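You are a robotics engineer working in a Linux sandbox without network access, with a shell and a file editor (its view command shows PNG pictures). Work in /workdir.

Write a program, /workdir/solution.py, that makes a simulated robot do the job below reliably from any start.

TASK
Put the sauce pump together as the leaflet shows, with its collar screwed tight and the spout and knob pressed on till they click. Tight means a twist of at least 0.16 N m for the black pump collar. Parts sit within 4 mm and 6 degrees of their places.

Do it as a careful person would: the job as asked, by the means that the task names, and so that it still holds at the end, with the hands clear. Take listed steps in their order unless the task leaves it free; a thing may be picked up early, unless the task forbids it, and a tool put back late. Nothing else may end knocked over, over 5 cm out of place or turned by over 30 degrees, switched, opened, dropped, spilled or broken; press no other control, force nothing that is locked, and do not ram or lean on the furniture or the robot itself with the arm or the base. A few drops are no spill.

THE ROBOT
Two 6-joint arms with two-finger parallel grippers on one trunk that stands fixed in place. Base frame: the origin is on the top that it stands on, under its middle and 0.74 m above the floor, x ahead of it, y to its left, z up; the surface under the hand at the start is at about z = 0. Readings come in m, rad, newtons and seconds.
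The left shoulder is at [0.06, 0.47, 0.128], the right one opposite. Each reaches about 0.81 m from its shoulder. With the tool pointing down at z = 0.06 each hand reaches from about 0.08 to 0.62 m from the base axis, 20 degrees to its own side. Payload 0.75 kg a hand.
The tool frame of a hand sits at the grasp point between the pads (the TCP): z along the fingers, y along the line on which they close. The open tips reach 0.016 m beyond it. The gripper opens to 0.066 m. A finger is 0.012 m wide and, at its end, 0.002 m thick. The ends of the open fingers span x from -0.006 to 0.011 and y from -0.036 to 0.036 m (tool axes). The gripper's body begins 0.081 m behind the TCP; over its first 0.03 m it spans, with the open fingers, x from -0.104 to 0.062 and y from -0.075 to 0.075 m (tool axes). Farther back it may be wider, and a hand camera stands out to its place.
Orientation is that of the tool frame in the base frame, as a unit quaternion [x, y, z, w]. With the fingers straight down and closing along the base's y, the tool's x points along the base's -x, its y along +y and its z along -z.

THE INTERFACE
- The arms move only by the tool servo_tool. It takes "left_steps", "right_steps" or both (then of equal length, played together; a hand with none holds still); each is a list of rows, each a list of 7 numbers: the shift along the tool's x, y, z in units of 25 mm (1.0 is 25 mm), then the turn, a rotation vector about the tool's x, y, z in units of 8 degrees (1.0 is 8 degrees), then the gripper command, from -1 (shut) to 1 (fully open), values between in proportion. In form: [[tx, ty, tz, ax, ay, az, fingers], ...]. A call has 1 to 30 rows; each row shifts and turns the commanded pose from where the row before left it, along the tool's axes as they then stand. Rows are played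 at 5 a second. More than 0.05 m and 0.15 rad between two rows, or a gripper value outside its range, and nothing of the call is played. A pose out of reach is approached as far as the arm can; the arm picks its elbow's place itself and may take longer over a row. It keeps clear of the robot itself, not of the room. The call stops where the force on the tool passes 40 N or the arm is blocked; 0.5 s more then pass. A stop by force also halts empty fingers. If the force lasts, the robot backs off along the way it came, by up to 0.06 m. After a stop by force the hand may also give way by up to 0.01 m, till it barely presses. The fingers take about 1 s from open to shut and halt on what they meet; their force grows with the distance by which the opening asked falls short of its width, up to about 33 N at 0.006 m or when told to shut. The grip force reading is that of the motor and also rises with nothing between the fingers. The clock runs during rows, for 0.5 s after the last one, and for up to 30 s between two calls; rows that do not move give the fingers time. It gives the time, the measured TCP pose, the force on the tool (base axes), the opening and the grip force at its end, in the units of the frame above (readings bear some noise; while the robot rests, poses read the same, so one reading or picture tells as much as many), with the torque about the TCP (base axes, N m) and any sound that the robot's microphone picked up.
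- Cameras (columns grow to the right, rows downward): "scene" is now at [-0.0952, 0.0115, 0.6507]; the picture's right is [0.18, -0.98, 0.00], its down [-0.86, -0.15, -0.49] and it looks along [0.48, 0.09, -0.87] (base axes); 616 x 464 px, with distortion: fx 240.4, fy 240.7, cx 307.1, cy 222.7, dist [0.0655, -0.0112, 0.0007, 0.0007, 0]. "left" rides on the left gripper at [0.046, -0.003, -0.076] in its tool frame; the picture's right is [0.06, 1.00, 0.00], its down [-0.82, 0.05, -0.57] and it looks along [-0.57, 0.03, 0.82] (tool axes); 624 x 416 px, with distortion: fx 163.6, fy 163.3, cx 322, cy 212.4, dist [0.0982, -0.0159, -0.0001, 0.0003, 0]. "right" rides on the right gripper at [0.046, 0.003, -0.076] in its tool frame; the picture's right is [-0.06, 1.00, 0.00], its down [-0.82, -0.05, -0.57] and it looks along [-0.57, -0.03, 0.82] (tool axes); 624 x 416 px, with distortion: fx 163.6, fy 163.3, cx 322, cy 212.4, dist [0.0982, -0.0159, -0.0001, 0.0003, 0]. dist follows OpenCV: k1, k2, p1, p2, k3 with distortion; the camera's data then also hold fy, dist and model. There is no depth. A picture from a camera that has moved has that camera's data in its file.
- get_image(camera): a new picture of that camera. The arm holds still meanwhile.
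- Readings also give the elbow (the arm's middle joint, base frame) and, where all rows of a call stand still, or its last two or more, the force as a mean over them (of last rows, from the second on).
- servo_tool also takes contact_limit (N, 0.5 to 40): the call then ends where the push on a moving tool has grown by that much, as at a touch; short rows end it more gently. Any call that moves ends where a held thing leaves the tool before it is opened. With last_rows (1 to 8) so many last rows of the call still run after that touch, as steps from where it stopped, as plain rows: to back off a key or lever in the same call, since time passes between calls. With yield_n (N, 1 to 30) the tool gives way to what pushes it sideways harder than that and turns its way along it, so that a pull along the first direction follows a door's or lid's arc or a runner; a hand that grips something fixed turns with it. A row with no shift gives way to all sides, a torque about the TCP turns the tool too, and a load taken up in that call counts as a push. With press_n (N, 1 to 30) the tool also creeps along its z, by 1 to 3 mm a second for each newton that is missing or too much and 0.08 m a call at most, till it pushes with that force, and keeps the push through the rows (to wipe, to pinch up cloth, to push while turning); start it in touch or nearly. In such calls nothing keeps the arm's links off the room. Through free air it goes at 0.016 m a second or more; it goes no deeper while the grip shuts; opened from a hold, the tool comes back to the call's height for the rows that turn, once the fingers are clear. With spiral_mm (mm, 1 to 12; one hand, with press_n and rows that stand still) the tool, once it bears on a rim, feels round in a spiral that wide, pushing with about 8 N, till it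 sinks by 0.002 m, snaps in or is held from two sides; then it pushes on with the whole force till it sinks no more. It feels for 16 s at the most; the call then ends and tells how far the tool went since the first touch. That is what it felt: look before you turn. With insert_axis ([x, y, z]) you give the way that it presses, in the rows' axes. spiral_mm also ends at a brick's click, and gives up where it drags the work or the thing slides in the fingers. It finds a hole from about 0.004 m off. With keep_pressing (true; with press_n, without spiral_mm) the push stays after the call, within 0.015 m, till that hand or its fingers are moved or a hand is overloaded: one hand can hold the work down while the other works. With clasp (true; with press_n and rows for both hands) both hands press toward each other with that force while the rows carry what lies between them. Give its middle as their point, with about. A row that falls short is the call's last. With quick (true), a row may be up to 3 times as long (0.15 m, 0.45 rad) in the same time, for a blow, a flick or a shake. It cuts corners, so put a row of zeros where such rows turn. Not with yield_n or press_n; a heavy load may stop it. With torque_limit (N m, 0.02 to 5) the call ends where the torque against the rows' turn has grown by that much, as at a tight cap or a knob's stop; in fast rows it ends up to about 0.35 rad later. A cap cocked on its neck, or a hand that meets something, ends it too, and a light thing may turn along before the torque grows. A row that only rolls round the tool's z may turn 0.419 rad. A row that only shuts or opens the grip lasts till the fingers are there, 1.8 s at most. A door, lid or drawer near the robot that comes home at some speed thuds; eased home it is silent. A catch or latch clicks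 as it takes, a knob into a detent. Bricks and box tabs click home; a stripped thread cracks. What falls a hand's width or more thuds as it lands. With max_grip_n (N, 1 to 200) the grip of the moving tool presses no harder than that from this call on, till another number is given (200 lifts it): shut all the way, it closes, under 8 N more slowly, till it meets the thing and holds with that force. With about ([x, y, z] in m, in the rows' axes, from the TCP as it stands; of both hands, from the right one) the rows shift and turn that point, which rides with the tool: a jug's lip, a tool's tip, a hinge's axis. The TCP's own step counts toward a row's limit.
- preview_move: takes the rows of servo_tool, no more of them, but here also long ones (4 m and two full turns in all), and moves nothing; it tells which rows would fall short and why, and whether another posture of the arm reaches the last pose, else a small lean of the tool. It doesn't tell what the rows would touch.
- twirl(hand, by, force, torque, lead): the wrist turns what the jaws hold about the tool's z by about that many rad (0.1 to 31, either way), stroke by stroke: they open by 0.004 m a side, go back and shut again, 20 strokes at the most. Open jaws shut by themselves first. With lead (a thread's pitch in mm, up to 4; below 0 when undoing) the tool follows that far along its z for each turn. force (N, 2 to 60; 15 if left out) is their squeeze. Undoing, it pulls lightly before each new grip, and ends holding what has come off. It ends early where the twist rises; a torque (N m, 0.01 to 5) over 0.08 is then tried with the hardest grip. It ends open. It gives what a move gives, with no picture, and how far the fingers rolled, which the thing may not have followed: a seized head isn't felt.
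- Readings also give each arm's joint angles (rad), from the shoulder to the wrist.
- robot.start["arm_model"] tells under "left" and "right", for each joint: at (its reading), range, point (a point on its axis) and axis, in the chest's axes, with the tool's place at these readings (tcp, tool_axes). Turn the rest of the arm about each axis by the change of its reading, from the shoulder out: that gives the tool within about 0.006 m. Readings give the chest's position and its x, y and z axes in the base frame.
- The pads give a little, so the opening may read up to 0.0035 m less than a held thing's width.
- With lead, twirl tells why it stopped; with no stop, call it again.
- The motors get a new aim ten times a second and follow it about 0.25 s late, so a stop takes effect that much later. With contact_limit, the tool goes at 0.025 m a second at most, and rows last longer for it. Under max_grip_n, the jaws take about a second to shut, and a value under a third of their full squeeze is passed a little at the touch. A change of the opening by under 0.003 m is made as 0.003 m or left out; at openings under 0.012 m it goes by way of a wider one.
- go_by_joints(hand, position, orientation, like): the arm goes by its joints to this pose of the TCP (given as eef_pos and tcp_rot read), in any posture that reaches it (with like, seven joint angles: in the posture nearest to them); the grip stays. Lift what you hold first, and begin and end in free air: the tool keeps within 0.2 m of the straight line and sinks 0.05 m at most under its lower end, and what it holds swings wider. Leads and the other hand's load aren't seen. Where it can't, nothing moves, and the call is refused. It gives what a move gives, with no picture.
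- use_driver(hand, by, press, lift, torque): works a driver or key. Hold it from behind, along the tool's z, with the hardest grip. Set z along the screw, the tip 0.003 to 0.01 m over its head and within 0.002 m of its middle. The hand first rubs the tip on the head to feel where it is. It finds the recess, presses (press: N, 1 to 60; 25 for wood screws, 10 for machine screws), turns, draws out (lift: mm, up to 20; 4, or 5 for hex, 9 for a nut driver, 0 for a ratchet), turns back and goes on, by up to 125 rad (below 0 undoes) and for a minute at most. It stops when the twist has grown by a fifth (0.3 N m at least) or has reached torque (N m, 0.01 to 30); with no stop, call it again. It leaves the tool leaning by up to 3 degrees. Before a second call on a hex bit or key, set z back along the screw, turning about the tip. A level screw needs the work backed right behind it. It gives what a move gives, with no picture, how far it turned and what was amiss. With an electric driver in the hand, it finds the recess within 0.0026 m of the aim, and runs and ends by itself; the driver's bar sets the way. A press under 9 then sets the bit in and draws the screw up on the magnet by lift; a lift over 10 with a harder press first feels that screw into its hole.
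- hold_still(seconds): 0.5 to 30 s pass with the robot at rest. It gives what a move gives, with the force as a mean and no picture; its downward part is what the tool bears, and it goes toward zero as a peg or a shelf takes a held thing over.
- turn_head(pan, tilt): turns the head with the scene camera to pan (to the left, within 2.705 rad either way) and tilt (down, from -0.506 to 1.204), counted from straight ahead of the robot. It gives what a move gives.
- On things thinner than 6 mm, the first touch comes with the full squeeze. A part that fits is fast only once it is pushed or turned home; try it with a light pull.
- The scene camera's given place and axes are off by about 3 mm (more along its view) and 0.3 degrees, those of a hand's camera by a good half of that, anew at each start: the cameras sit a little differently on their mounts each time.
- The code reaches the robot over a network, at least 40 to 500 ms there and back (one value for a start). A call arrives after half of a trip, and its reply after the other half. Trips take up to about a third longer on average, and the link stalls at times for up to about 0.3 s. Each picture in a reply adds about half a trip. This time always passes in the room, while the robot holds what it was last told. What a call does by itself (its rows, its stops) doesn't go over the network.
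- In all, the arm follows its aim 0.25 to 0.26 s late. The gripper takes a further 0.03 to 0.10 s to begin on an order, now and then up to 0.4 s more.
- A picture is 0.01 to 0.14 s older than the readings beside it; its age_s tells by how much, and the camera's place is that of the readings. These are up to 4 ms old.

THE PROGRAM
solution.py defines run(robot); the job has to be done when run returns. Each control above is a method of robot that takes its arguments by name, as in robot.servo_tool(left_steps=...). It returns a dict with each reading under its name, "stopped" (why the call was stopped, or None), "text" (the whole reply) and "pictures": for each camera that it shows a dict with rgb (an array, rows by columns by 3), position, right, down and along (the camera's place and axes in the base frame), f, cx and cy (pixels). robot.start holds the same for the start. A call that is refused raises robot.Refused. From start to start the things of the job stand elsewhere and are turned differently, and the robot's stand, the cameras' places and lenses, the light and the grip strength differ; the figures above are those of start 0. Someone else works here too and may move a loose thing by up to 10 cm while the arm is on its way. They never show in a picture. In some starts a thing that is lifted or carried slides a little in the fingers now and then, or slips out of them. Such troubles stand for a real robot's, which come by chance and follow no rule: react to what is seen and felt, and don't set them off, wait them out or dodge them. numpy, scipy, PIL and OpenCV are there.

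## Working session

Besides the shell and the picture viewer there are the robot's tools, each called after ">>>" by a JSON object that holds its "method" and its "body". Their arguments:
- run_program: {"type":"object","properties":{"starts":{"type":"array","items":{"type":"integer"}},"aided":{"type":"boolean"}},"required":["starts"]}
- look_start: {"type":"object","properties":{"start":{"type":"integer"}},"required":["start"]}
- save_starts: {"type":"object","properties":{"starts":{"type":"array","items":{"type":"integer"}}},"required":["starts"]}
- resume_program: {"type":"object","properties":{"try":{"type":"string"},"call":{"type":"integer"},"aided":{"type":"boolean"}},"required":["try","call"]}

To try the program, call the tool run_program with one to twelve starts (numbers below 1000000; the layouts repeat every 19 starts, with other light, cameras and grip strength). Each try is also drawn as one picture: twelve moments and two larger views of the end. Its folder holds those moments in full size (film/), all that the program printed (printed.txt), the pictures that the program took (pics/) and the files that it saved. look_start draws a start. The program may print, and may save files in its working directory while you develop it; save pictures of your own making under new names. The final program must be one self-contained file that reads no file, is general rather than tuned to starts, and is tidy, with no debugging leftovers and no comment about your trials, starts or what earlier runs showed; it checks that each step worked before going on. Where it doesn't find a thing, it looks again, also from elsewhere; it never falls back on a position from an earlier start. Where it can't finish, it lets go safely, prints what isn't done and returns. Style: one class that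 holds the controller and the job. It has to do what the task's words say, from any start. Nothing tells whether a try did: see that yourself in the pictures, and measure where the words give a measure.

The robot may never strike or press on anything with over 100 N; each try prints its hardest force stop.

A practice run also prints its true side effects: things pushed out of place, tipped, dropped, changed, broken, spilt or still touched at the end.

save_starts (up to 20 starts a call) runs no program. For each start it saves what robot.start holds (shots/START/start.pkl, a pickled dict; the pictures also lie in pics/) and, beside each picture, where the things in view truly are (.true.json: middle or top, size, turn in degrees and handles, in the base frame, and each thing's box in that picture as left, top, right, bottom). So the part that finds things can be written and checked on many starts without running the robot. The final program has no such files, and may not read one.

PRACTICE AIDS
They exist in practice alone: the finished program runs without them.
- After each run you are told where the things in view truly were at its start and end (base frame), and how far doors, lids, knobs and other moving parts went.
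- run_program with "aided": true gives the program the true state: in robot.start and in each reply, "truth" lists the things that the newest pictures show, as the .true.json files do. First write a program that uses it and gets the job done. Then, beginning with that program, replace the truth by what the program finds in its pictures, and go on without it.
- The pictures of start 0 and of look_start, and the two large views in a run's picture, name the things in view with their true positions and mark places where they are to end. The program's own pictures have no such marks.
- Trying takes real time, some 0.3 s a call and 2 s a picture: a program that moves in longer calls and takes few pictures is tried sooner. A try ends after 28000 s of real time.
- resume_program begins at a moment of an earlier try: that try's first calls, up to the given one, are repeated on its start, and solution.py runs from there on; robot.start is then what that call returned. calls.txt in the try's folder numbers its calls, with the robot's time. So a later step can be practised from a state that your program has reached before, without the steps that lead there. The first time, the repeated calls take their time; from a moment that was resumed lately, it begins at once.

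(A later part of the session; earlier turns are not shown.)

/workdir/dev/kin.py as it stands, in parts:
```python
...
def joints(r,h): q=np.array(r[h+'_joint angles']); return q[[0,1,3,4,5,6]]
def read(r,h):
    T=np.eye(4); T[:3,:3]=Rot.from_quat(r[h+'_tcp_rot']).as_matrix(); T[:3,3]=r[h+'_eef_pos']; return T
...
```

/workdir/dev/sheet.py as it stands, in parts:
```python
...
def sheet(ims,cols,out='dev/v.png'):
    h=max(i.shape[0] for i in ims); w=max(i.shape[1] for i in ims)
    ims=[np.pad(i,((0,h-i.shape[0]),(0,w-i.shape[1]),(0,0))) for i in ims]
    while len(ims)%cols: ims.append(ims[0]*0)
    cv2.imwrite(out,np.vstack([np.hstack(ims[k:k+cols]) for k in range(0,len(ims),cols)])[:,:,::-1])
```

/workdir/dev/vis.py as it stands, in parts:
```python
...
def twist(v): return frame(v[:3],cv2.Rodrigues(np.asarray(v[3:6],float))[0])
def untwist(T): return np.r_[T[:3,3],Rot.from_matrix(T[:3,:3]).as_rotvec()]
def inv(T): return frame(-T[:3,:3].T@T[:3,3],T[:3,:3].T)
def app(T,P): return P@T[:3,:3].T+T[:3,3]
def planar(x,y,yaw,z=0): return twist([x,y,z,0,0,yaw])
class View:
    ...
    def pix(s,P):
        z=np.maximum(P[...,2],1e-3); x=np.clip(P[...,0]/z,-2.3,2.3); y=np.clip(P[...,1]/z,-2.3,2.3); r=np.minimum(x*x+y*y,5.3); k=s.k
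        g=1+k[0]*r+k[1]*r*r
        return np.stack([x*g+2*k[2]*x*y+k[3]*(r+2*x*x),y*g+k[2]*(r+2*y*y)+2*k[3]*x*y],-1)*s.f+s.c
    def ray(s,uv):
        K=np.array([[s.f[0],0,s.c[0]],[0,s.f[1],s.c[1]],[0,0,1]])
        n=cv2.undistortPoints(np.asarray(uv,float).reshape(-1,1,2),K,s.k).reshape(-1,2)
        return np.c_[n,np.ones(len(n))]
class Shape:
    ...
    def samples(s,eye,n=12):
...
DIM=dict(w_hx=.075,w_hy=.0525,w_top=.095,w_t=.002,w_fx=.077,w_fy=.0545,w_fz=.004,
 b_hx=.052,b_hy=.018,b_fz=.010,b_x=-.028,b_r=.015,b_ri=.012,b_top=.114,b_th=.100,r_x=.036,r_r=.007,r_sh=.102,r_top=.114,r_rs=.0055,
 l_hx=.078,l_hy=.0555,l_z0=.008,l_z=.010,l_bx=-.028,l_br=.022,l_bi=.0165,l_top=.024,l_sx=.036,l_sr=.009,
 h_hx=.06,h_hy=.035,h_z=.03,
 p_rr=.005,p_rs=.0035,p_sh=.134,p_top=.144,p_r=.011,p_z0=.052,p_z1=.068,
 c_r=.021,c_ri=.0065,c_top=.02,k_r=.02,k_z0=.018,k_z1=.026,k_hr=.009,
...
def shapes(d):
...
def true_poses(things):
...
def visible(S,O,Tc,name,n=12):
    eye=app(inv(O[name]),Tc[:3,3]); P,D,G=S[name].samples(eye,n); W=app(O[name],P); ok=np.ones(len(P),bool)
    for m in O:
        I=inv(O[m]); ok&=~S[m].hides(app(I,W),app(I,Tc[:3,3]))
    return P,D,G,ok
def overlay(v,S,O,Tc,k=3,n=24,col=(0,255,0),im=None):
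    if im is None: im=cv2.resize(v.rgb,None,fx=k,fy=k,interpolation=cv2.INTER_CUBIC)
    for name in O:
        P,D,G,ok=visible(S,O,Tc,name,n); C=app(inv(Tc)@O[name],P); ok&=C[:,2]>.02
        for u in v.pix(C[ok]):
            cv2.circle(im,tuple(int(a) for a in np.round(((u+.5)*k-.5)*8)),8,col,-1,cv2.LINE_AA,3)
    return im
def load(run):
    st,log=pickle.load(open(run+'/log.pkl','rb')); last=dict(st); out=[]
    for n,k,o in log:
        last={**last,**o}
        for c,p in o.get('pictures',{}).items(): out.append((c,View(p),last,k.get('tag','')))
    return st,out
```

View /workdir/dev/v.png

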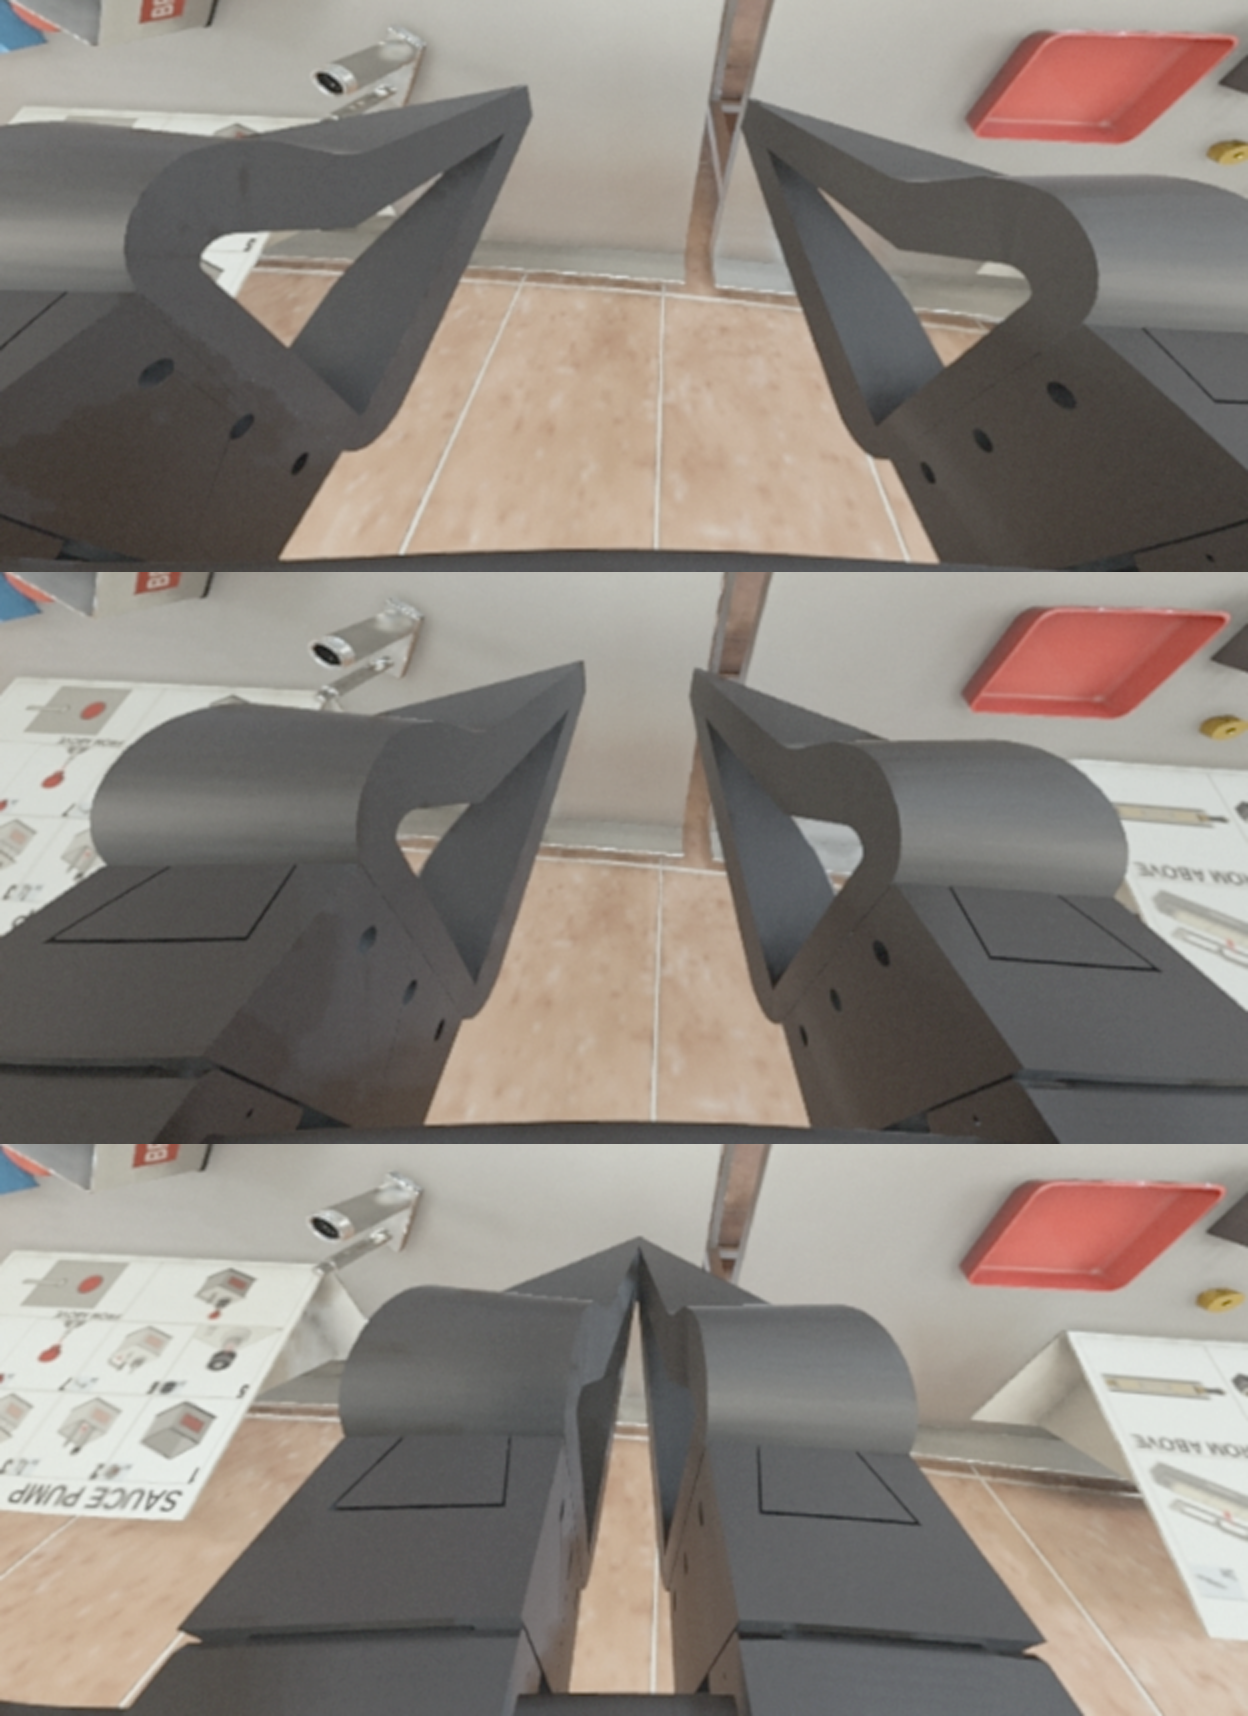

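```bash
cd /workdir; python3 -c "
import sys; sys.path.insert(0,'dev')
from vis import *; from kin import *
st,L=load('runs/005_start16')
F=[(v,l) for c,v,l,t in L if t=='finger']
v,l=F[0]; M=inv(read(l,'left'))@v.T
def tri(obs,side):
    A=np.zeros((3,3)); b=np.zeros(3)
    for w,(x,y) in obs:
        d=M[:3,:3]@v.ray([[(x+.5)/2-.5,(y%572+.5)/2-.5+130]])[0]; d/=np.linalg.norm(d); o=M[:3,3]-[0,side*w/2,0]
        Q=np.eye(3)-np.outer(d,d); A+=Q; b+=Q@o
    return np.linalg.solve(A,b)*1e3
print('tip+x',tri([(.066,(526,87)),(.033,(582,661)),(0,(639,1237))],-1),tri([(.066,(748,100)),(.033,(694,668)),(0,(639,1237))],1))
print('tip-x',tri([(.066,(531,117)),(.033,(585,692))],-1),tri([(.066,(742,130)),(.033,(690,698))],1))
print('base',tri([(.066,(342,451)),(.033,(463,1019)),(0,(580,1590))],-1),tri([(.066,(887,458)),(.033,(781,1022)),(0,(672,1592))],1))
print('hole corner',tri([(.066,(362,412)),(.033,(476,982)),(0,(586,1552))],-1),tri([(.066,(876,423)),(.033,(773,987)),(0,(666,1555))],1))
print('knuckle in',tri([(.066,(135,291)),(.033,(360,863)),(0,(561,1436))],-1),tri([(.066,(1085,323)),(.033,(890,885)),(0,(703,1446))],1))
print('knuckle out',tri([(.033,(108,866)),(0,(345,1436))],-1),tri([(.033,(1117,896)),(0,(912,1453))],1))
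print('knuckle top out',tri([(.033,(210,706)),(0,(430,1287))],-1),tri([(.033,(1005,742)),(0,(835,1305))],1))
print('knuckle top in',tri([(.066,(235,141)),(.033,(425,722))],-1),tri([(.066,(985,176)),(.033,(835,741))],1))
print('blade',tri([(.066,(345,155)),(.033,(478,733))],-1),tri([(.066,(910,181)),(.033,(790,748))],1))
print('far',tri([(.033,(205,1062)),(0,(522,1622))],-1),tri([(.033,(1022,1072)),(0,(737,1628))],1))
"
cat >> dev/vis.py <<'E'
BLADE=np.array([[.0075,0,.0165],[-.0065,0,.0165],[.0075,.002,.0165],[-.0065,.002,.0165],[-.021,.004,-.056],[-.021,.004,-.062],[.013,.004,-.04],[.012,.03,-.04],[-.021,.03,-.056]])
KNUCK=np.array([[x,y,z] for x,z in((.012,-.038),(.019,-.04),(.0245,-.046),(.027,-.054),(.03,-.08),(-.015,-.06),(-.015,-.085)) for y in(.004,.028)])
def finger_mask(v,M,w,grow=2):
    m=np.zeros(v.rgb.shape[:2],np.uint8); I=inv(M)
    for g in(-1,1):
        for B in(BLADE,KNUCK):
            C=app(I,B*[1,g,1]+[0,g*w/2,0]); n=C[:,:2]/np.maximum(C[:,2:],.004)
            H=cv2.convexHull(n.astype(np.float32))[:,0]; t=np.linspace(0,1,30)[:,None,None]
            n=(H*(1-t)+np.roll(H,-1,0)*t).transpose(1,0,2).reshape(-1,2)
            cv2.fillPoly(m,[np.round(v.pix(np.c_[n,np.ones(len(n))])).astype(np.int32)],1)
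    m[395:]=1
    return cv2.dilate(m,np.ones((2*grow+1,2*grow+1),np.uint8))>0
E
python3 -c "
import sys; sys.path.insert(0,'dev')
from vis import *; from kin import *; from sheet import sheet
st,L=load('runs/005_start16')
F=[(v,l) for c,v,l,t in L if t=='finger']
ims=[]
for v,l in [F[i] for i in (0,1,2,4)]:
    im=(255*(v.rgb/255.)**0.6).astype(np.uint8); m=finger_mask(v,inv(read(l,'left'))@v.T,l['left_gripper_width'],0)
    im[m,1]=150
    ims.append(im)
sheet(ims,2)"
```

```text
tip+x [ 7.1259 -2.0394 16.3863] [ 6.8243 -1.8767 17.0179]
tip-x [-2.8013 -1.8814 16.3197] [-2.7265 -1.7758 15.6343]
base [-18.7248  -8.4716 -58.0026] [-19.9574   5.7041 -57.5108]
hole corner [-17.4163  -8.1792 -54.0353] [-16.7777   4.71   -54.2849]
knuckle in [ 18.2994  -8.7406 -58.0357] [ 18.588    4.3885 -58.5079]
knuckle out [ 18.4966 -26.3408 -58.3572] [ 19.4081  22.4434 -58.6147]
knuckle top out [ 28.8127 -20.834  -50.5117] [ 27.1722  18.4267 -47.3262]
knuckle top in [ 25.7285  -7.5115 -46.9783] [ 24.0577   4.6985 -44.0722]
blade [ 18.1127  -7.7526 -37.8099] [ 18.3984   3.5228 -37.9305]
far [ 18.6069  -8.19   -70.0579] [ 18.9174   4.4239 -70.1338]
```

View /workdir/dev/v.png

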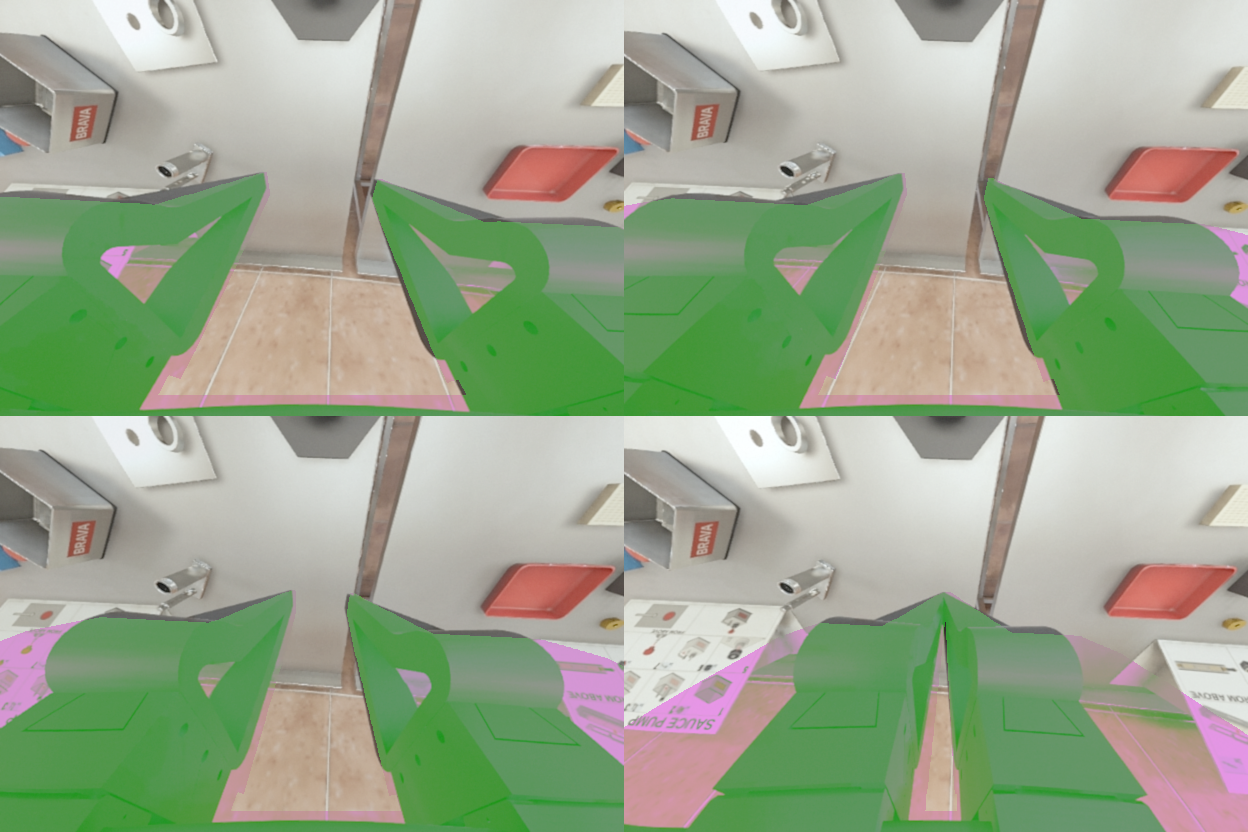

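```bash
cd /workdir; cat >> dev/vis.py <<'E'
BLADE=np.array([[.007,0,.0165],[-.003,0,.0165],[.007,.002,.0165],[-.019,.0068,-.058],[.0185,.0056,-.038],[.018,.024,-.042],[-.019,.024,-.058]])
KNUCK=np.array([[x,y,z] for x,z in((.0185,-.039),(.025,-.044),(.028,-.049),(.028,-.056),(.019,-.078),(-.015,-.06),(-.015,-.085)) for y in(.0063,.0245)])
def profiles(v,uv,nrm,R,mask=None,step=.5):
    s=np.arange(-R-1,R+1.01,step); tan=nrm[:,::-1]*[1,-1]
    g=uv[:,None,:]+s[None,:,None]*nrm[:,None,:]
    I=0
    for t in(-1.2,0,1.2):
        m=(g+t*tan[:,None,:]).astype(np.float32); I=I+cv2.remap(v.img,m[...,0],m[...,1],cv2.INTER_CUBIC,borderMode=cv2.BORDER_REPLICATE)/3
    k=int(round(.5/step)); E=((I[:,2*k:]-I[:,:-2*k])**2).mean(-1); s=s[k:-k]
    if mask is not None:
        m=g[:,k:-k].astype(np.float32); E=E*(cv2.remap(mask.astype(np.uint8),m[...,0],m[...,1],cv2.INTER_NEAREST,borderMode=cv2.BORDER_CONSTANT,borderValue=1)==0)
    return s,E
def gather(v,S,O,Tc,mask,n=12,names=None):
    out=[]
    for name in names or O:
        P,D,G,ok=visible(S,O,Tc,name,n); T=inv(Tc)@O[name]; C=app(T,P); uv=v.pix(C); d=v.pix(app(T,P+.1*D))-uv; ln=np.linalg.norm(d,axis=1)*10
        h,w=v.rgb.shape[:2]
        ok&=(C[:,2]>.02)&(uv[:,0]>4)&(uv[:,0]<w-5)&(uv[:,1]>4)&(uv[:,1]<h-5)&(np.hypot(C[:,0],C[:,1])<1.9*C[:,2])&(ln>1e-3)
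        if mask is not None: ok[ok]=~mask[np.round(uv[ok,1]).astype(int),np.round(uv[ok,0]).astype(int)]
        i=np.flatnonzero(ok)
        if len(i): out.append(dict(name=name,i=i,P=P[i],G=G[i],uv=uv[i],n=d[i][:,::-1]*[1,-1]/(ln[i,None]/10),w=np.minimum(ln[i]/4,1)))
    return out
def soft(s,E,s0,sig,eps=6.):
    K=np.exp(-.5*((s[None]-s0[:,None])/sig)**2); A=E*K; m=A.sum(1)
    mean=m/K.sum(1).clip(1e-6)
    return (A*s).sum(1)/(m+1e-6), mean/(mean+eps), mean
def fit_cam(v,S,O,T0,Tc,mask,sigs=(4,3,2,1.5,1,.8),prior=np.r_[[.015]*3,[.1]*3]):
    for sig in sigs:
        A=gather(v,S,O,Tc,mask)
        if not A: return Tc,0,None
        W=np.vstack([app(O[a['name']],a['P']) for a in A]); uv=np.vstack([a['uv'] for a in A]); nr=np.vstack([a['n'] for a in A]); w=np.concatenate([a['w'] for a in A])
        s,E=profiles(v,uv,nr,3*sig+2,mask); E=E/(1+E.max(1,keepdims=True)/400)
        J=np.stack([((v.pix(app(inv(Tc@twist(e)),W))-uv)*nr).sum(1)/1e-5 for e in np.eye(6)*1e-5],1)
        x=np.zeros(6); x0=untwist(inv(Tc)@T0)
        for it in range(12):
            r,c,mean=soft(s,E,J@x,sig); ww=w*c/max(sig,1)**2
            H=J.T@(J*ww[:,None])+np.diag(prior**-2); x=np.linalg.solve(H,J.T@(ww*r)+x0/prior**2)
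        Tc=Tc@twist(x)
    return Tc,(w*np.log1p(mean/6)).sum()/w.sum(),H
E
cat > dev/c1.py <<'E'
import sys; sys.path.insert(0,'dev')
from vis import *; from kin import *; from sheet import sheet
try: DIM.update(json.load(open('dev/dim.json')))
except Exception: pass
S=shapes(DIM); rng=np.random.default_rng(0); R={}
for run in sys.argv[1:]:
    st,L=load(run); O=true_poses(st['truth']); res=[]; good={'left':[],'right':[]}
    for k,(c,v,l,t) in enumerate(L):
        O={**O,**true_poses(l['truth'])}
        if c=='scene' or t=='finger': continue
        Tt=read(l,c); M=inv(Tt)@v.T; mask=finger_mask(v,M,l[c+'_gripper_width'],4)
        best=[]
        for j in range(8 if len(good[c])<4 else 4):
            e=np.median(good[c],axis=0) if len(good[c])>=4 else np.zeros(6)
            if j: e=e+rng.normal(0,1,6)*np.r_[[.003]*3,[.03]*3]*(1 if len(good[c])<4 else .6)
            best.append(fit_cam(v,S,O,v.T,Tt@twist(e)@M,mask,(6,4,3,2,1.5,1,.8)))
        Tc,sc,H=max(best,key=lambda b:b[1]); e=untwist(inv(Tt)@Tc@inv(M)); good[c].append(e)
        res.append(dict(k=k,c=c,Tc=Tc,O=dict(O),sc=sc,e=e,q=joints(l,c),M=M))
        print(k,c,np.round(joints(l,c),2),np.round(e[:3]*1e3,1),np.round(np.degrees(e[3:]),1),round(sc,2))
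    pickle.dump(res,open(run+'/fit.pkl','wb'))
E
time python3 dev/c1.py runs/005_start1
```

```text
1 left [ 0.64  0.3   1.13  0.18  1.68 -1.27] [-5.3 -6.6 -3.8] [-2.6  1.1 -1.1] 2.41
2 left [1.24 0.7  0.59 0.01 1.97 0.1 ] [-1.  -1.8 -6. ] [ 1.3 -1.1 -1. ] 2.15
3 left [ 1.38  0.16  1.54 -0.16  1.19  0.51] [ 0.1 -3.8 -8.5] [ 1.4 -1.3 -0.4] 2.32
4 left [ 1.27  0.61  0.78  0.05  1.55 -0.25] [-5.1 -2.2 -7.6] [ 0.2 -1.  -0.7] 2.85
5 left [ 0.62  0.37  1.15  0.05  1.57 -0.56] [ 0.8 -8.1 -5.8] [-2.8 -0.7 -1.1] 2.31
6 left [ 1.13  0.48  1.01  0.38  1.47 -1.09] [-3.4  3.2 -6. ] [-0.1 -0.4 -0.9] 2.17
7 left [ 1.39  0.29  1.3  -0.14  1.21  0.37] [-3.2 -5.6 -8.5] [ 0.8 -1.  -0.5] 2.55
8 left [ 1.16  0.15  1.66 -0.73  1.22  1.49] [  6.4  -7.9 -11.8] [ 0.7 -0.8 -0.7] 2.18
9 left [ 1.18  0.18  1.46  0.25  1.18 -0.64] [-2.7  1.  -9. ] [ 0.4 -1.  -0.5] 2.55
10 left [ 0.85  0.48  1.15  0.71  1.67 -1.75] [ 0.4 -1.4  0.9] [-1.6  0.9 -1. ] 2.52
11 left [ 0.77  0.53  0.81 -0.06  1.88 -0.84] [-3.8 -4.9 -3. ] [-2.2 -0.  -1.3] 2.33
12 left [ 1.26  0.28  1.34  0.05  1.36 -0.27] [-2.  -2.6 -9.4] [ 0.1 -0.9  0. ] 2.85
13 left [ 0.99  0.46  1.1   0.58  1.49 -1.41] [ 0.4  3.6 -3.4] [-0.3 -0.4 -0.9] 2.61
14 left [ 1.51  0.59  0.81 -0.37  1.71  1.41] [ 9.  -6.5 -8.1] [ 1.3 -1.8 -0.9] 2.34
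15 left [ 1.24  0.22  1.46  0.11  1.05 -0.24] [-2.8 -4.  -7.9] [ 0.  -1.4 -0.1] 2.75
16 left [ 1.37  0.49  1.02 -0.2   1.48  0.87] [ 0.6 -5.1 -6.7] [ 1.3 -0.8 -1. ] 2.29
17 left [ 1.61  0.34  1.36 -0.61  1.3   1.35] [  2.6  -7.5 -11.5] [ 1.9 -0.5 -0.7] 2.15
18 left [ 0.92  0.4   1.13 -0.4   1.56  1.38] [ 10.4   1.2 -11.9] [ 2.6 -2.4 -0.6] 2.49
19 left [ 0.69  0.05  1.66  0.06  1.18 -0.21] [ 1.5 -7.2 -2.2] [-2.  -1.7 -0.9] 2.24
20 left [ 1.24  0.55  0.87  0.09  1.53 -0.39] [-6.1 -0.6 -7. ] [ 0.2 -0.6 -0.8] 2.78
21 left [ 0.98  0.36  1.24  0.47  1.42 -1.28] [-3.7  2.3 -3.4] [-0.3  0.6 -0.9] 2.27
22 left [ 1.4   0.38  1.13 -0.19  1.47  0.81] [ 0.6 -4.3 -8.5] [ 1.6 -1.  -0.9] 2.23
23 left [ 0.66  0.09  1.63 -0.08  1.13  0.25] [ 4.1 -6.5 -7.4] [-1.4 -1.8 -1.2] 2.53
24 left [ 0.67  0.27  1.21  0.02  1.58 -0.25] [ 1.1 -7.7 -2.7] [-2.4 -1.5 -1. ] 2.33
31 right [ 0.95  0.24  1.42  0.4   1.46 -1.47] [-1.5 -5.5 -5.4] [-1.4  0.6 -2.5] 2.15
32 right [ 0.85  0.24  1.39  0.49  1.53 -1.52] [-1.4 -6.6 -5.1] [-1.5  0.7 -2.3] 2.1
33 right [ 1.13  0.24  1.38  0.23  1.39 -0.96] [-1.6 -4.7 -6.9] [-1.3 -0.1 -2.1] 2.16
34 right [ 1.26  0.39  1.08 -0.    1.63  0.07] [ -3.2   0.6 -10.1] [-0.9  0.9 -2.3] 2.22
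35 right [ 1.25  0.35  1.2   0.05  1.61 -1.2 ] [-0.3 -4.5 -8.5] [-1.1 -0.4 -2.4] 2.31
36 right [ 1.35  0.32  1.17 -0.16  1.64  1.29] [ 7.2  2.4 -5.9] [-0.1 -1.  -1.8] 2.17
37 right [ 1.16 -0.27  1.99  0.19  0.94 -0.36] [ -3.7   1.9 -11.7] [ 0.2  0.6 -1.8] 2.56
38 right [ 1.16 -0.05  1.74  0.05  1.08 -0.14] [-4.4 -2.  -9.6] [-1.   0.7 -2.2] 2.29
39 right [1.27 0.39 1.09 0.02 1.7  0.9 ] [ 1.8  1.8 -3.8] [-0.6  0.3 -2.1] 2.22
40 right [ 1.18 -0.2   1.9   0.08  1.04 -0.19] [ -2.9  -0.3 -12.2] [-0.5  0.6 -2.1] 2.44
41 right [ 1.16  0.15  1.44  0.26  1.43 -1.14] [-1.7 -4.6 -9.4] [-1.4 -0.1 -2.3] 2.22
42 right [ 1.3   0.06  1.56 -0.17  1.26  0.55] [-0.4 -2.1 -8.6] [-1.8  0.2 -1.9] 1.93
43 right [1.2  0.48 0.91 0.07 1.83 0.89] [ 0.8  2.  -4.1] [-0.4  0.6 -2.1] 2.21
44 right [ 0.94 -0.    1.81  0.54  1.04 -1.13] [ 6.4 -7.4 -5.3] [-1.6 -2.6 -2.1] 2.13
45 right [ 1.23  0.19  1.38  0.14  1.55 -1.32] [  1.7  -4.  -10.8] [-1.2 -1.1 -2.1] 2.54
46 right [ 1.38 -0.15  1.89 -0.24  1.    0.53] [ -3.3  -1.  -10.1] [-1.8  0.7 -1.7] 2.06
47 right [ 1.11  0.13  1.54  0.16  1.34 -0.81] [  0.3  -5.1 -11.2] [-1.6  0.3 -2.6] 2.32
48 right [ 1.21  0.38  1.09 -0.01  1.68  1.17] [ 2.6  5.4 -8.9] [ 1.   0.2 -2. ] 2.3
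49 right [1.18 0.46 0.96 0.06 1.93 0.31] [ 1.5 -2.9 -6. ] [-1.5 -0.  -2.2] 2.03
50 right [ 1.03  0.68  0.8  -0.08  1.    0.13] [ 5.1  7.  -7.3] [ 0.9 -1.5 -2.3] 2.25
51 right [ 0.66  0.03  1.87  0.84  1.24 -1.68] [ 8.5 -7.6 -4.3] [-1.6 -1.7 -2.2] 2.09
52 right [ 1.14  0.17  1.44  0.01  1.53 -0.23] [-0.1 -0.1 -2.8] [-0.5 -0.5 -2. ] 2.26
53 right [ 0.78 -0.04  1.95  0.86  1.14 -1.59] [ 2.3 -5.8 -6.2] [-1.5 -0.7 -1.7] 2.11
54 right [ 1.34  0.2   1.4  -0.23  1.4   1.01] [ 0.3  2.7 -2.9] [-0.7  0.3 -1.9] 2.08
real	0m30.140s
user	0m29.813s
sys	0m0.165s
```

```bash
cd /workdir; python3 dev/c1.py runs/005_start16 >/dev/null & 
cd /workdir; python3 dev/c1.py runs/004_start4 > /dev/null; wait
cat > dev/c2.py <<'E'
import sys; sys.path.insert(0,'dev')
from vis import *; from kin import *; from sheet import sheet
try: DIM.update(json.load(open('dev/dim.json')))
except Exception: pass
FIX={'w_t','l_z0','w_fz','s_len','b_th','b_hx','b_hy','l_hx','l_hy','h_hx','h_hy','p_top','b_top','w_top'}
keys=[k for k in DIM if k not in FIX]; D0=dict(DIM)
runs=sys.argv[2:]; V=[]; OB={}
for run in runs:
    st,L=load(run)
    for r in pickle.load(open(run+'/fit.pkl','rb')):
        c,v,l,t=L[r['k']]; r['v']=v; r['run']=run; r['Tt']=read(l,c); r['mask']=finger_mask(v,r['M'],l[c+'_gripper_width'],4); V.append(r)
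        if 'O0' not in r: r['O0']=dict(r['O'])
        r['id']={n:(run,n,tuple(np.round(T[:2,3],2))) for n,T in r['O0'].items()}
        for n,i in r['id'].items(): OB.setdefault(i,dict(T0=r['O0'][n],x=np.zeros(3),j=len(OB)))
nd=len(keys); N=nd+3*len(OB)
def opose(o,dx=0): x=o['x']+dx; return o['T0']@planar(*x)
for sig in eval(sys.argv[1]):
    S=shapes(DIM); SD=[shapes({**DIM,k:DIM[k]+1e-5}) for k in keys]
    data=[]
    for r in V:
        v=r['v']; O={n:opose(OB[i]) for n,i in r['id'].items()}; Tc=r['Tc']
        A=gather(v,S,O,Tc,r['mask']); Js=[]
        for a in A:
            n=a['name']; T=inv(Tc)@O[n]; J=np.zeros((len(a['i']),6+N)); eye=inv(T)[:3,3]
            f=lambda T,P=a['P']: ((v.pix(app(T,P))-a['uv'])*a['n']).sum(1)/1e-5
            for j in range(6): J[:,j]=f(inv(twist(np.eye(6)[j]*1e-5))@T)
            for j,k in enumerate(keys):
                if k[0]==n[0] or (k[0],n)==('r','body'): J[:,6+j]=f(T,SD[j][n].samples(eye)[0][a['i']])
            o=OB[r['id'][n]]
            for j in range(3): J[:,6+nd+3*o['j']+j]=f(inv(Tc)@opose(o,np.eye(3)[j]*1e-5))
            Js.append(J)
        uv=np.vstack([a['uv'] for a in A]); nr=np.vstack([a['n'] for a in A]); w=np.concatenate([a['w'] for a in A])
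        s,E=profiles(v,uv,nr,3*sig+2,r['mask']); E=E/(1+E.max(1,keepdims=True)/400)
        data.append([np.vstack(Js),s,E,w,np.zeros(6),np.concatenate([a['G'] for a in A]),untwist(inv(Tc)@v.T)])
    y=np.zeros(N); pr=np.r_[[.002]*nd,[.0002,.0002,.004]*len(OB)]**-2
    y0=np.r_[[D0[k]-DIM[k] for k in keys],-np.concatenate([o['x'] for o in OB.values()])]; pc=np.r_[[.015]*3,[.1]*3]**-2
    for it in range(10):
        H=np.diag(pr); b=pr*y0; keep=[]; stat={}
        for d in data:
            J,s,E,w,x,G,x0=d; s0=J@np.r_[x,y]; rr,c,mean=soft(s,E,s0,sig); ww=w*c/max(sig,1)**2
            h=J.T@(J*ww[:,None]); g=J.T@(ww*rr); Ai=np.linalg.inv(h[:6,:6]+np.diag(pc)); g[:6]+=pc*x0
            H+=h[6:,6:]-h[6:,:6]@Ai@h[:6,6:]; b+=g[6:]-h[6:,:6]@Ai@g[:6]; keep.append((Ai,h[:6,6:],g[:6]))
            if it==9:
                for t in set(G): m=G==t; stat.setdefault(t,[]).append(np.c_[w[m],c[m],(rr-s0)[m]])
        y=np.linalg.solve(H,b)
        for d,(Ai,h,g) in zip(data,keep): d[4]=Ai@(g-h@y)
    for j,k in enumerate(keys): DIM[k]+=y[j]
    for o in OB.values(): o['x']=o['x']+y[nd+3*o['j']:][:3]
    for r,d in zip(V,data): r['Tc']=r['Tc']@twist(d[4]); r['e']=untwist(inv(r['Tt'])@r['Tc']@inv(r['M'])); r['O']={n:opose(OB[i]) for n,i in r['id'].items()}; r['H']=d[0][:,:6].T@(d[0][:,:6]*d[3][:,None])
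print(' '.join(f'{k}={DIM[k]*1e3:.2f}' for k in DIM))
print(' '.join(f'{t}:{np.average(np.vstack(a)[:,1],weights=np.vstack(a)[:,0]):.2f}' for t,a in sorted(stat.items())))
json.dump(DIM,open('dev/dim.json','w'))
for run in runs: pickle.dump([{k:a for k,a in r.items() if k not in('v','mask')} for r in V if r['run']==run],open(run+'/fit.pkl','wb'))
E
time python3 dev/c2.py "(3,2.5,2,2,1.5,1.5,1,1,.8)" runs/005_start1 runs/005_start16 runs/004_start4
cat > dev/ov.py <<'E'
import sys; sys.path.insert(0,'dev')
from vis import *; from kin import *; from sheet import sheet
DIM.update(json.load(open('dev/dim.json'))); S=shapes(DIM)
run=sys.argv[1]; st,L=load(run); F={r['k']:r for r in pickle.load(open(run+'/fit.pkl','rb'))}
ims=[]
for k in eval(sys.argv[2]):
    r=F[k]; ims.append(overlay(L[k][1],S,r['O'],r['Tc'],3,12)[::-1,::-1][550:,560:1330])
sheet(ims,2)
E
python3 dev/ov.py runs/004_start4 "(1,3,7,11)"
```

```text
w_hx=72.57 w_hy=50.08 w_top=95.00 w_t=2.00 w_fx=73.59 w_fy=51.40 w_fz=4.00 b_hx=52.00 b_hy=18.00 b_fz=1.62 b_x=-31.35 b_r=14.75 b_ri=11.09 b_top=114.00 b_th=100.00 r_x=31.19 r_r=7.07 r_sh=101.99 r_top=112.66 r_rs=5.26 l_hx=78.00 l_hy=55.50 l_z0=8.00 l_z=10.33 l_bx=-31.37 l_br=15.41 l_bi=15.53 l_top=23.75 l_sx=30.83 l_sr=8.61 h_hx=60.00 h_hy=35.00 h_z=33.09 p_rr=5.02 p_rs=0.04 p_sh=134.01 p_top=144.00 p_r=11.41 p_z0=61.51 p_z1=61.57 c_r=20.36 c_ri=6.50 c_top=19.33 k_r=19.29 k_z0=14.95 k_z1=25.60 k_hr=10.58 s_r=9.23 s_z0=34.51 s_z1=61.50 s_tr=0.01 s_tz=56.48 s_len=60.00
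b_barrel:0.84 b_foot:0.78 b_mouth:0.90 b_sole:0.87 c_hi:0.92 c_lo:0.95 c_side:0.95 h_post:0.87 h_sole:0.92 h_top:0.89 k_hi:0.92 k_hub:0.92 k_lo:0.93 k_side:0.93 l_base:0.66 l_edge:0.77 l_hole:0.95 l_in:0.95 l_out:0.95 p_hi:0.84 p_lo:0.85 p_pis:0.87 p_rod:0.76 p_stub:0.82 p_top:0.73 r_riser:0.81 r_stub:0.75 r_top:0.74 s_hub:0.79 s_lo:0.83 s_top:0.80 s_tube:0.92 w_foot:0.93 w_post:0.83 w_rim:0.95
real	0m32.108s
user	0m37.301s
sys	0m0.402s
```

View /workdir/dev/v.png

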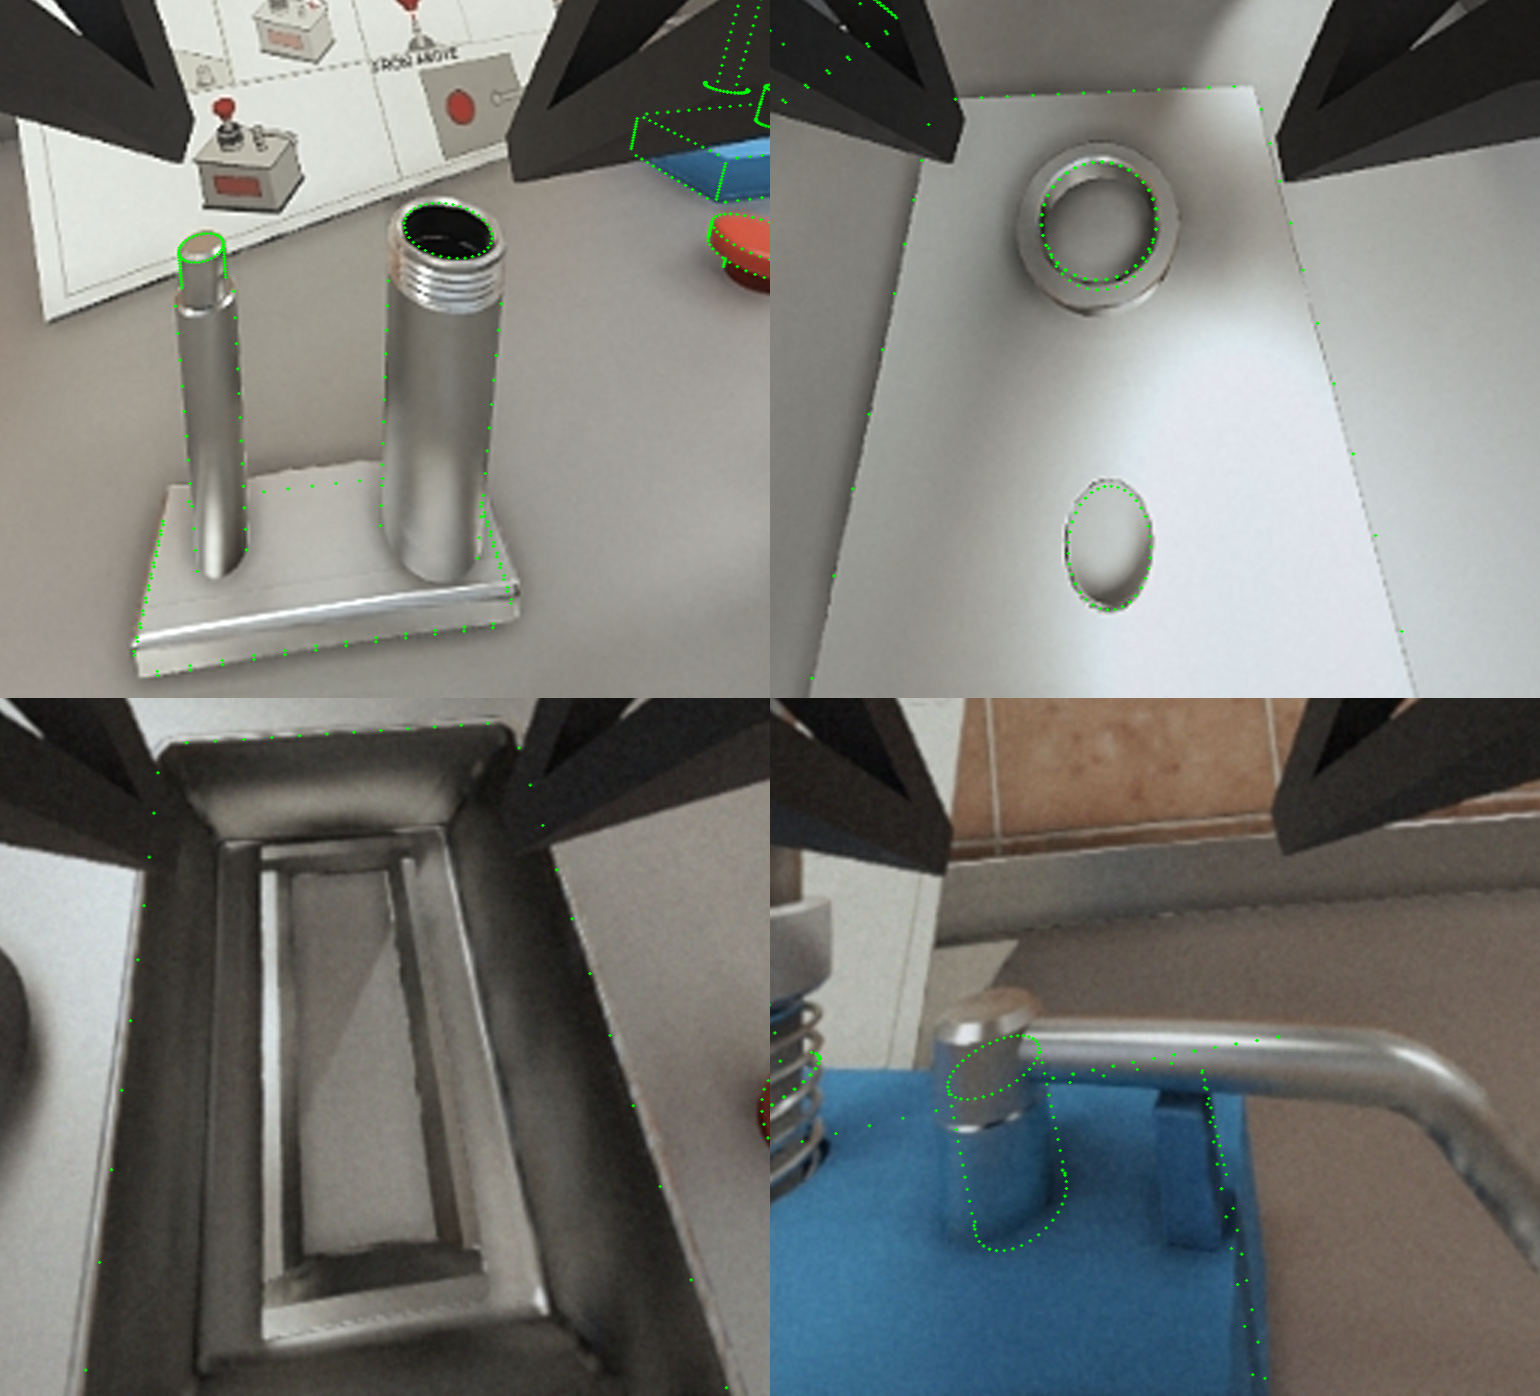

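```bash
cd /workdir; cat >> dev/vis.py <<'E'
def peaks(s,E,g0=3.):
    g=np.sqrt(E); a,b,c=g[:,:-2],g[:,1:-1],g[:,2:]
    top=(b>a)&(b>=c)&(a>0)&(c>0)
    pos=s[1:-1]+(s[1]-s[0])*np.where(top,.5*(a-c)/np.minimum(a-2*b+c,-1e-6),0)
    A=top*b*b/(b*b+g0*g0)*np.sqrt(b/(b+25))
    k=np.argsort(-A,axis=1)[:,:6]
    return np.take_along_axis(pos,k,1),np.take_along_axis(A,k,1)
def soft(s,A,s0,sig,eps=.08):
    K=A*np.exp(-.5*((s-s0[:,None])/sig)**2); m=K.sum(1)
    return (K*s).sum(1)/(m+1e-9), m/(m+eps), m*60
E
sed -i 's/E=E\/(1+E.max(1,keepdims=True)\/400)/s,E=peaks(s,E)/' dev/vis.py dev/c2.py
python3 - <<'E'
import json
d=json.load(open('dev/dim.json'))
d.update(b_fz=.010,l_br=.022,l_bi=.016,l_top=.024,l_z=.010,p_rs=.0035,p_z0=.060,p_z1=.076,p_r=.011,s_tr=.0045,s_z1=.065,s_z0=.038,s_r=.0095,s_tz=.058,k_z0=.017,k_z1=.026,k_r=.02,c_r=.0205,c_top=.02,b_x=-.031,r_x=.031,l_bx=-.031,l_sx=.031,r_top=.114)
json.dump(d,open('dev/dim.json','w'))
E
sed -i 's/(6,4,3,2,1.5,1,.8)/(4,3,2,1.5,1,.8)/; s/range(8 if len(good\[c\])<4 else 4)/range(14 if len(good[c])<4 else 8)/' dev/c1.py
python3 dev/c1.py runs/005_start16 >/dev/null & 
python3 dev/c1.py runs/005_start1 runs/004_start4 > /dev/null; wait
python3 dev/c2.py "(1.5,1.2,1,1,.8,.7,.7)" runs/005_start1 runs/005_start16 runs/004_start4
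python3 dev/ov.py runs/004_start4 "(2,10,11,12)"
```

```text
w_hx=72.54 w_hy=50.10 w_top=95.00 w_t=2.00 w_fx=73.72 w_fy=51.17 w_fz=4.00 b_hx=52.00 b_hy=18.00 b_fz=11.53 b_x=-31.02 b_r=14.84 b_ri=10.87 b_top=114.00 b_th=100.00 r_x=31.22 r_r=7.19 r_sh=101.99 r_top=113.15 r_rs=5.38 l_hx=78.00 l_hy=55.50 l_z0=8.00 l_z=10.19 l_bx=-31.13 l_br=21.52 l_bi=15.47 l_top=23.59 l_sx=30.89 l_sr=8.45 h_hx=60.00 h_hy=35.00 h_z=33.23 p_rr=5.70 p_rs=2.92 p_sh=134.01 p_top=144.00 p_r=11.26 p_z0=61.21 p_z1=76.80 c_r=20.17 c_ri=6.50 c_top=19.29 k_r=19.11 k_z0=15.17 k_z1=26.14 k_hr=10.66 s_r=9.48 s_z0=34.53 s_z1=61.53 s_tr=4.37 s_tz=56.90 s_len=60.00
b_barrel:0.80 b_foot:0.78 b_mouth:0.85 b_sole:0.77 c_hi:0.81 c_lo:0.82 c_side:0.81 h_post:0.75 h_sole:0.83 h_top:0.80 k_hi:0.78 k_hub:0.74 k_lo:0.80 k_side:0.79 l_base:0.75 l_edge:0.76 l_hole:0.88 l_in:0.86 l_out:0.67 p_hi:0.74 p_lo:0.83 p_pis:0.77 p_rod:0.74 p_stub:0.79 p_top:0.76 r_riser:0.79 r_stub:0.74 r_top:0.77 s_hub:0.73 s_lo:0.73 s_top:0.75 s_tube:0.80 w_foot:0.86 w_post:0.72 w_rim:0.86
```

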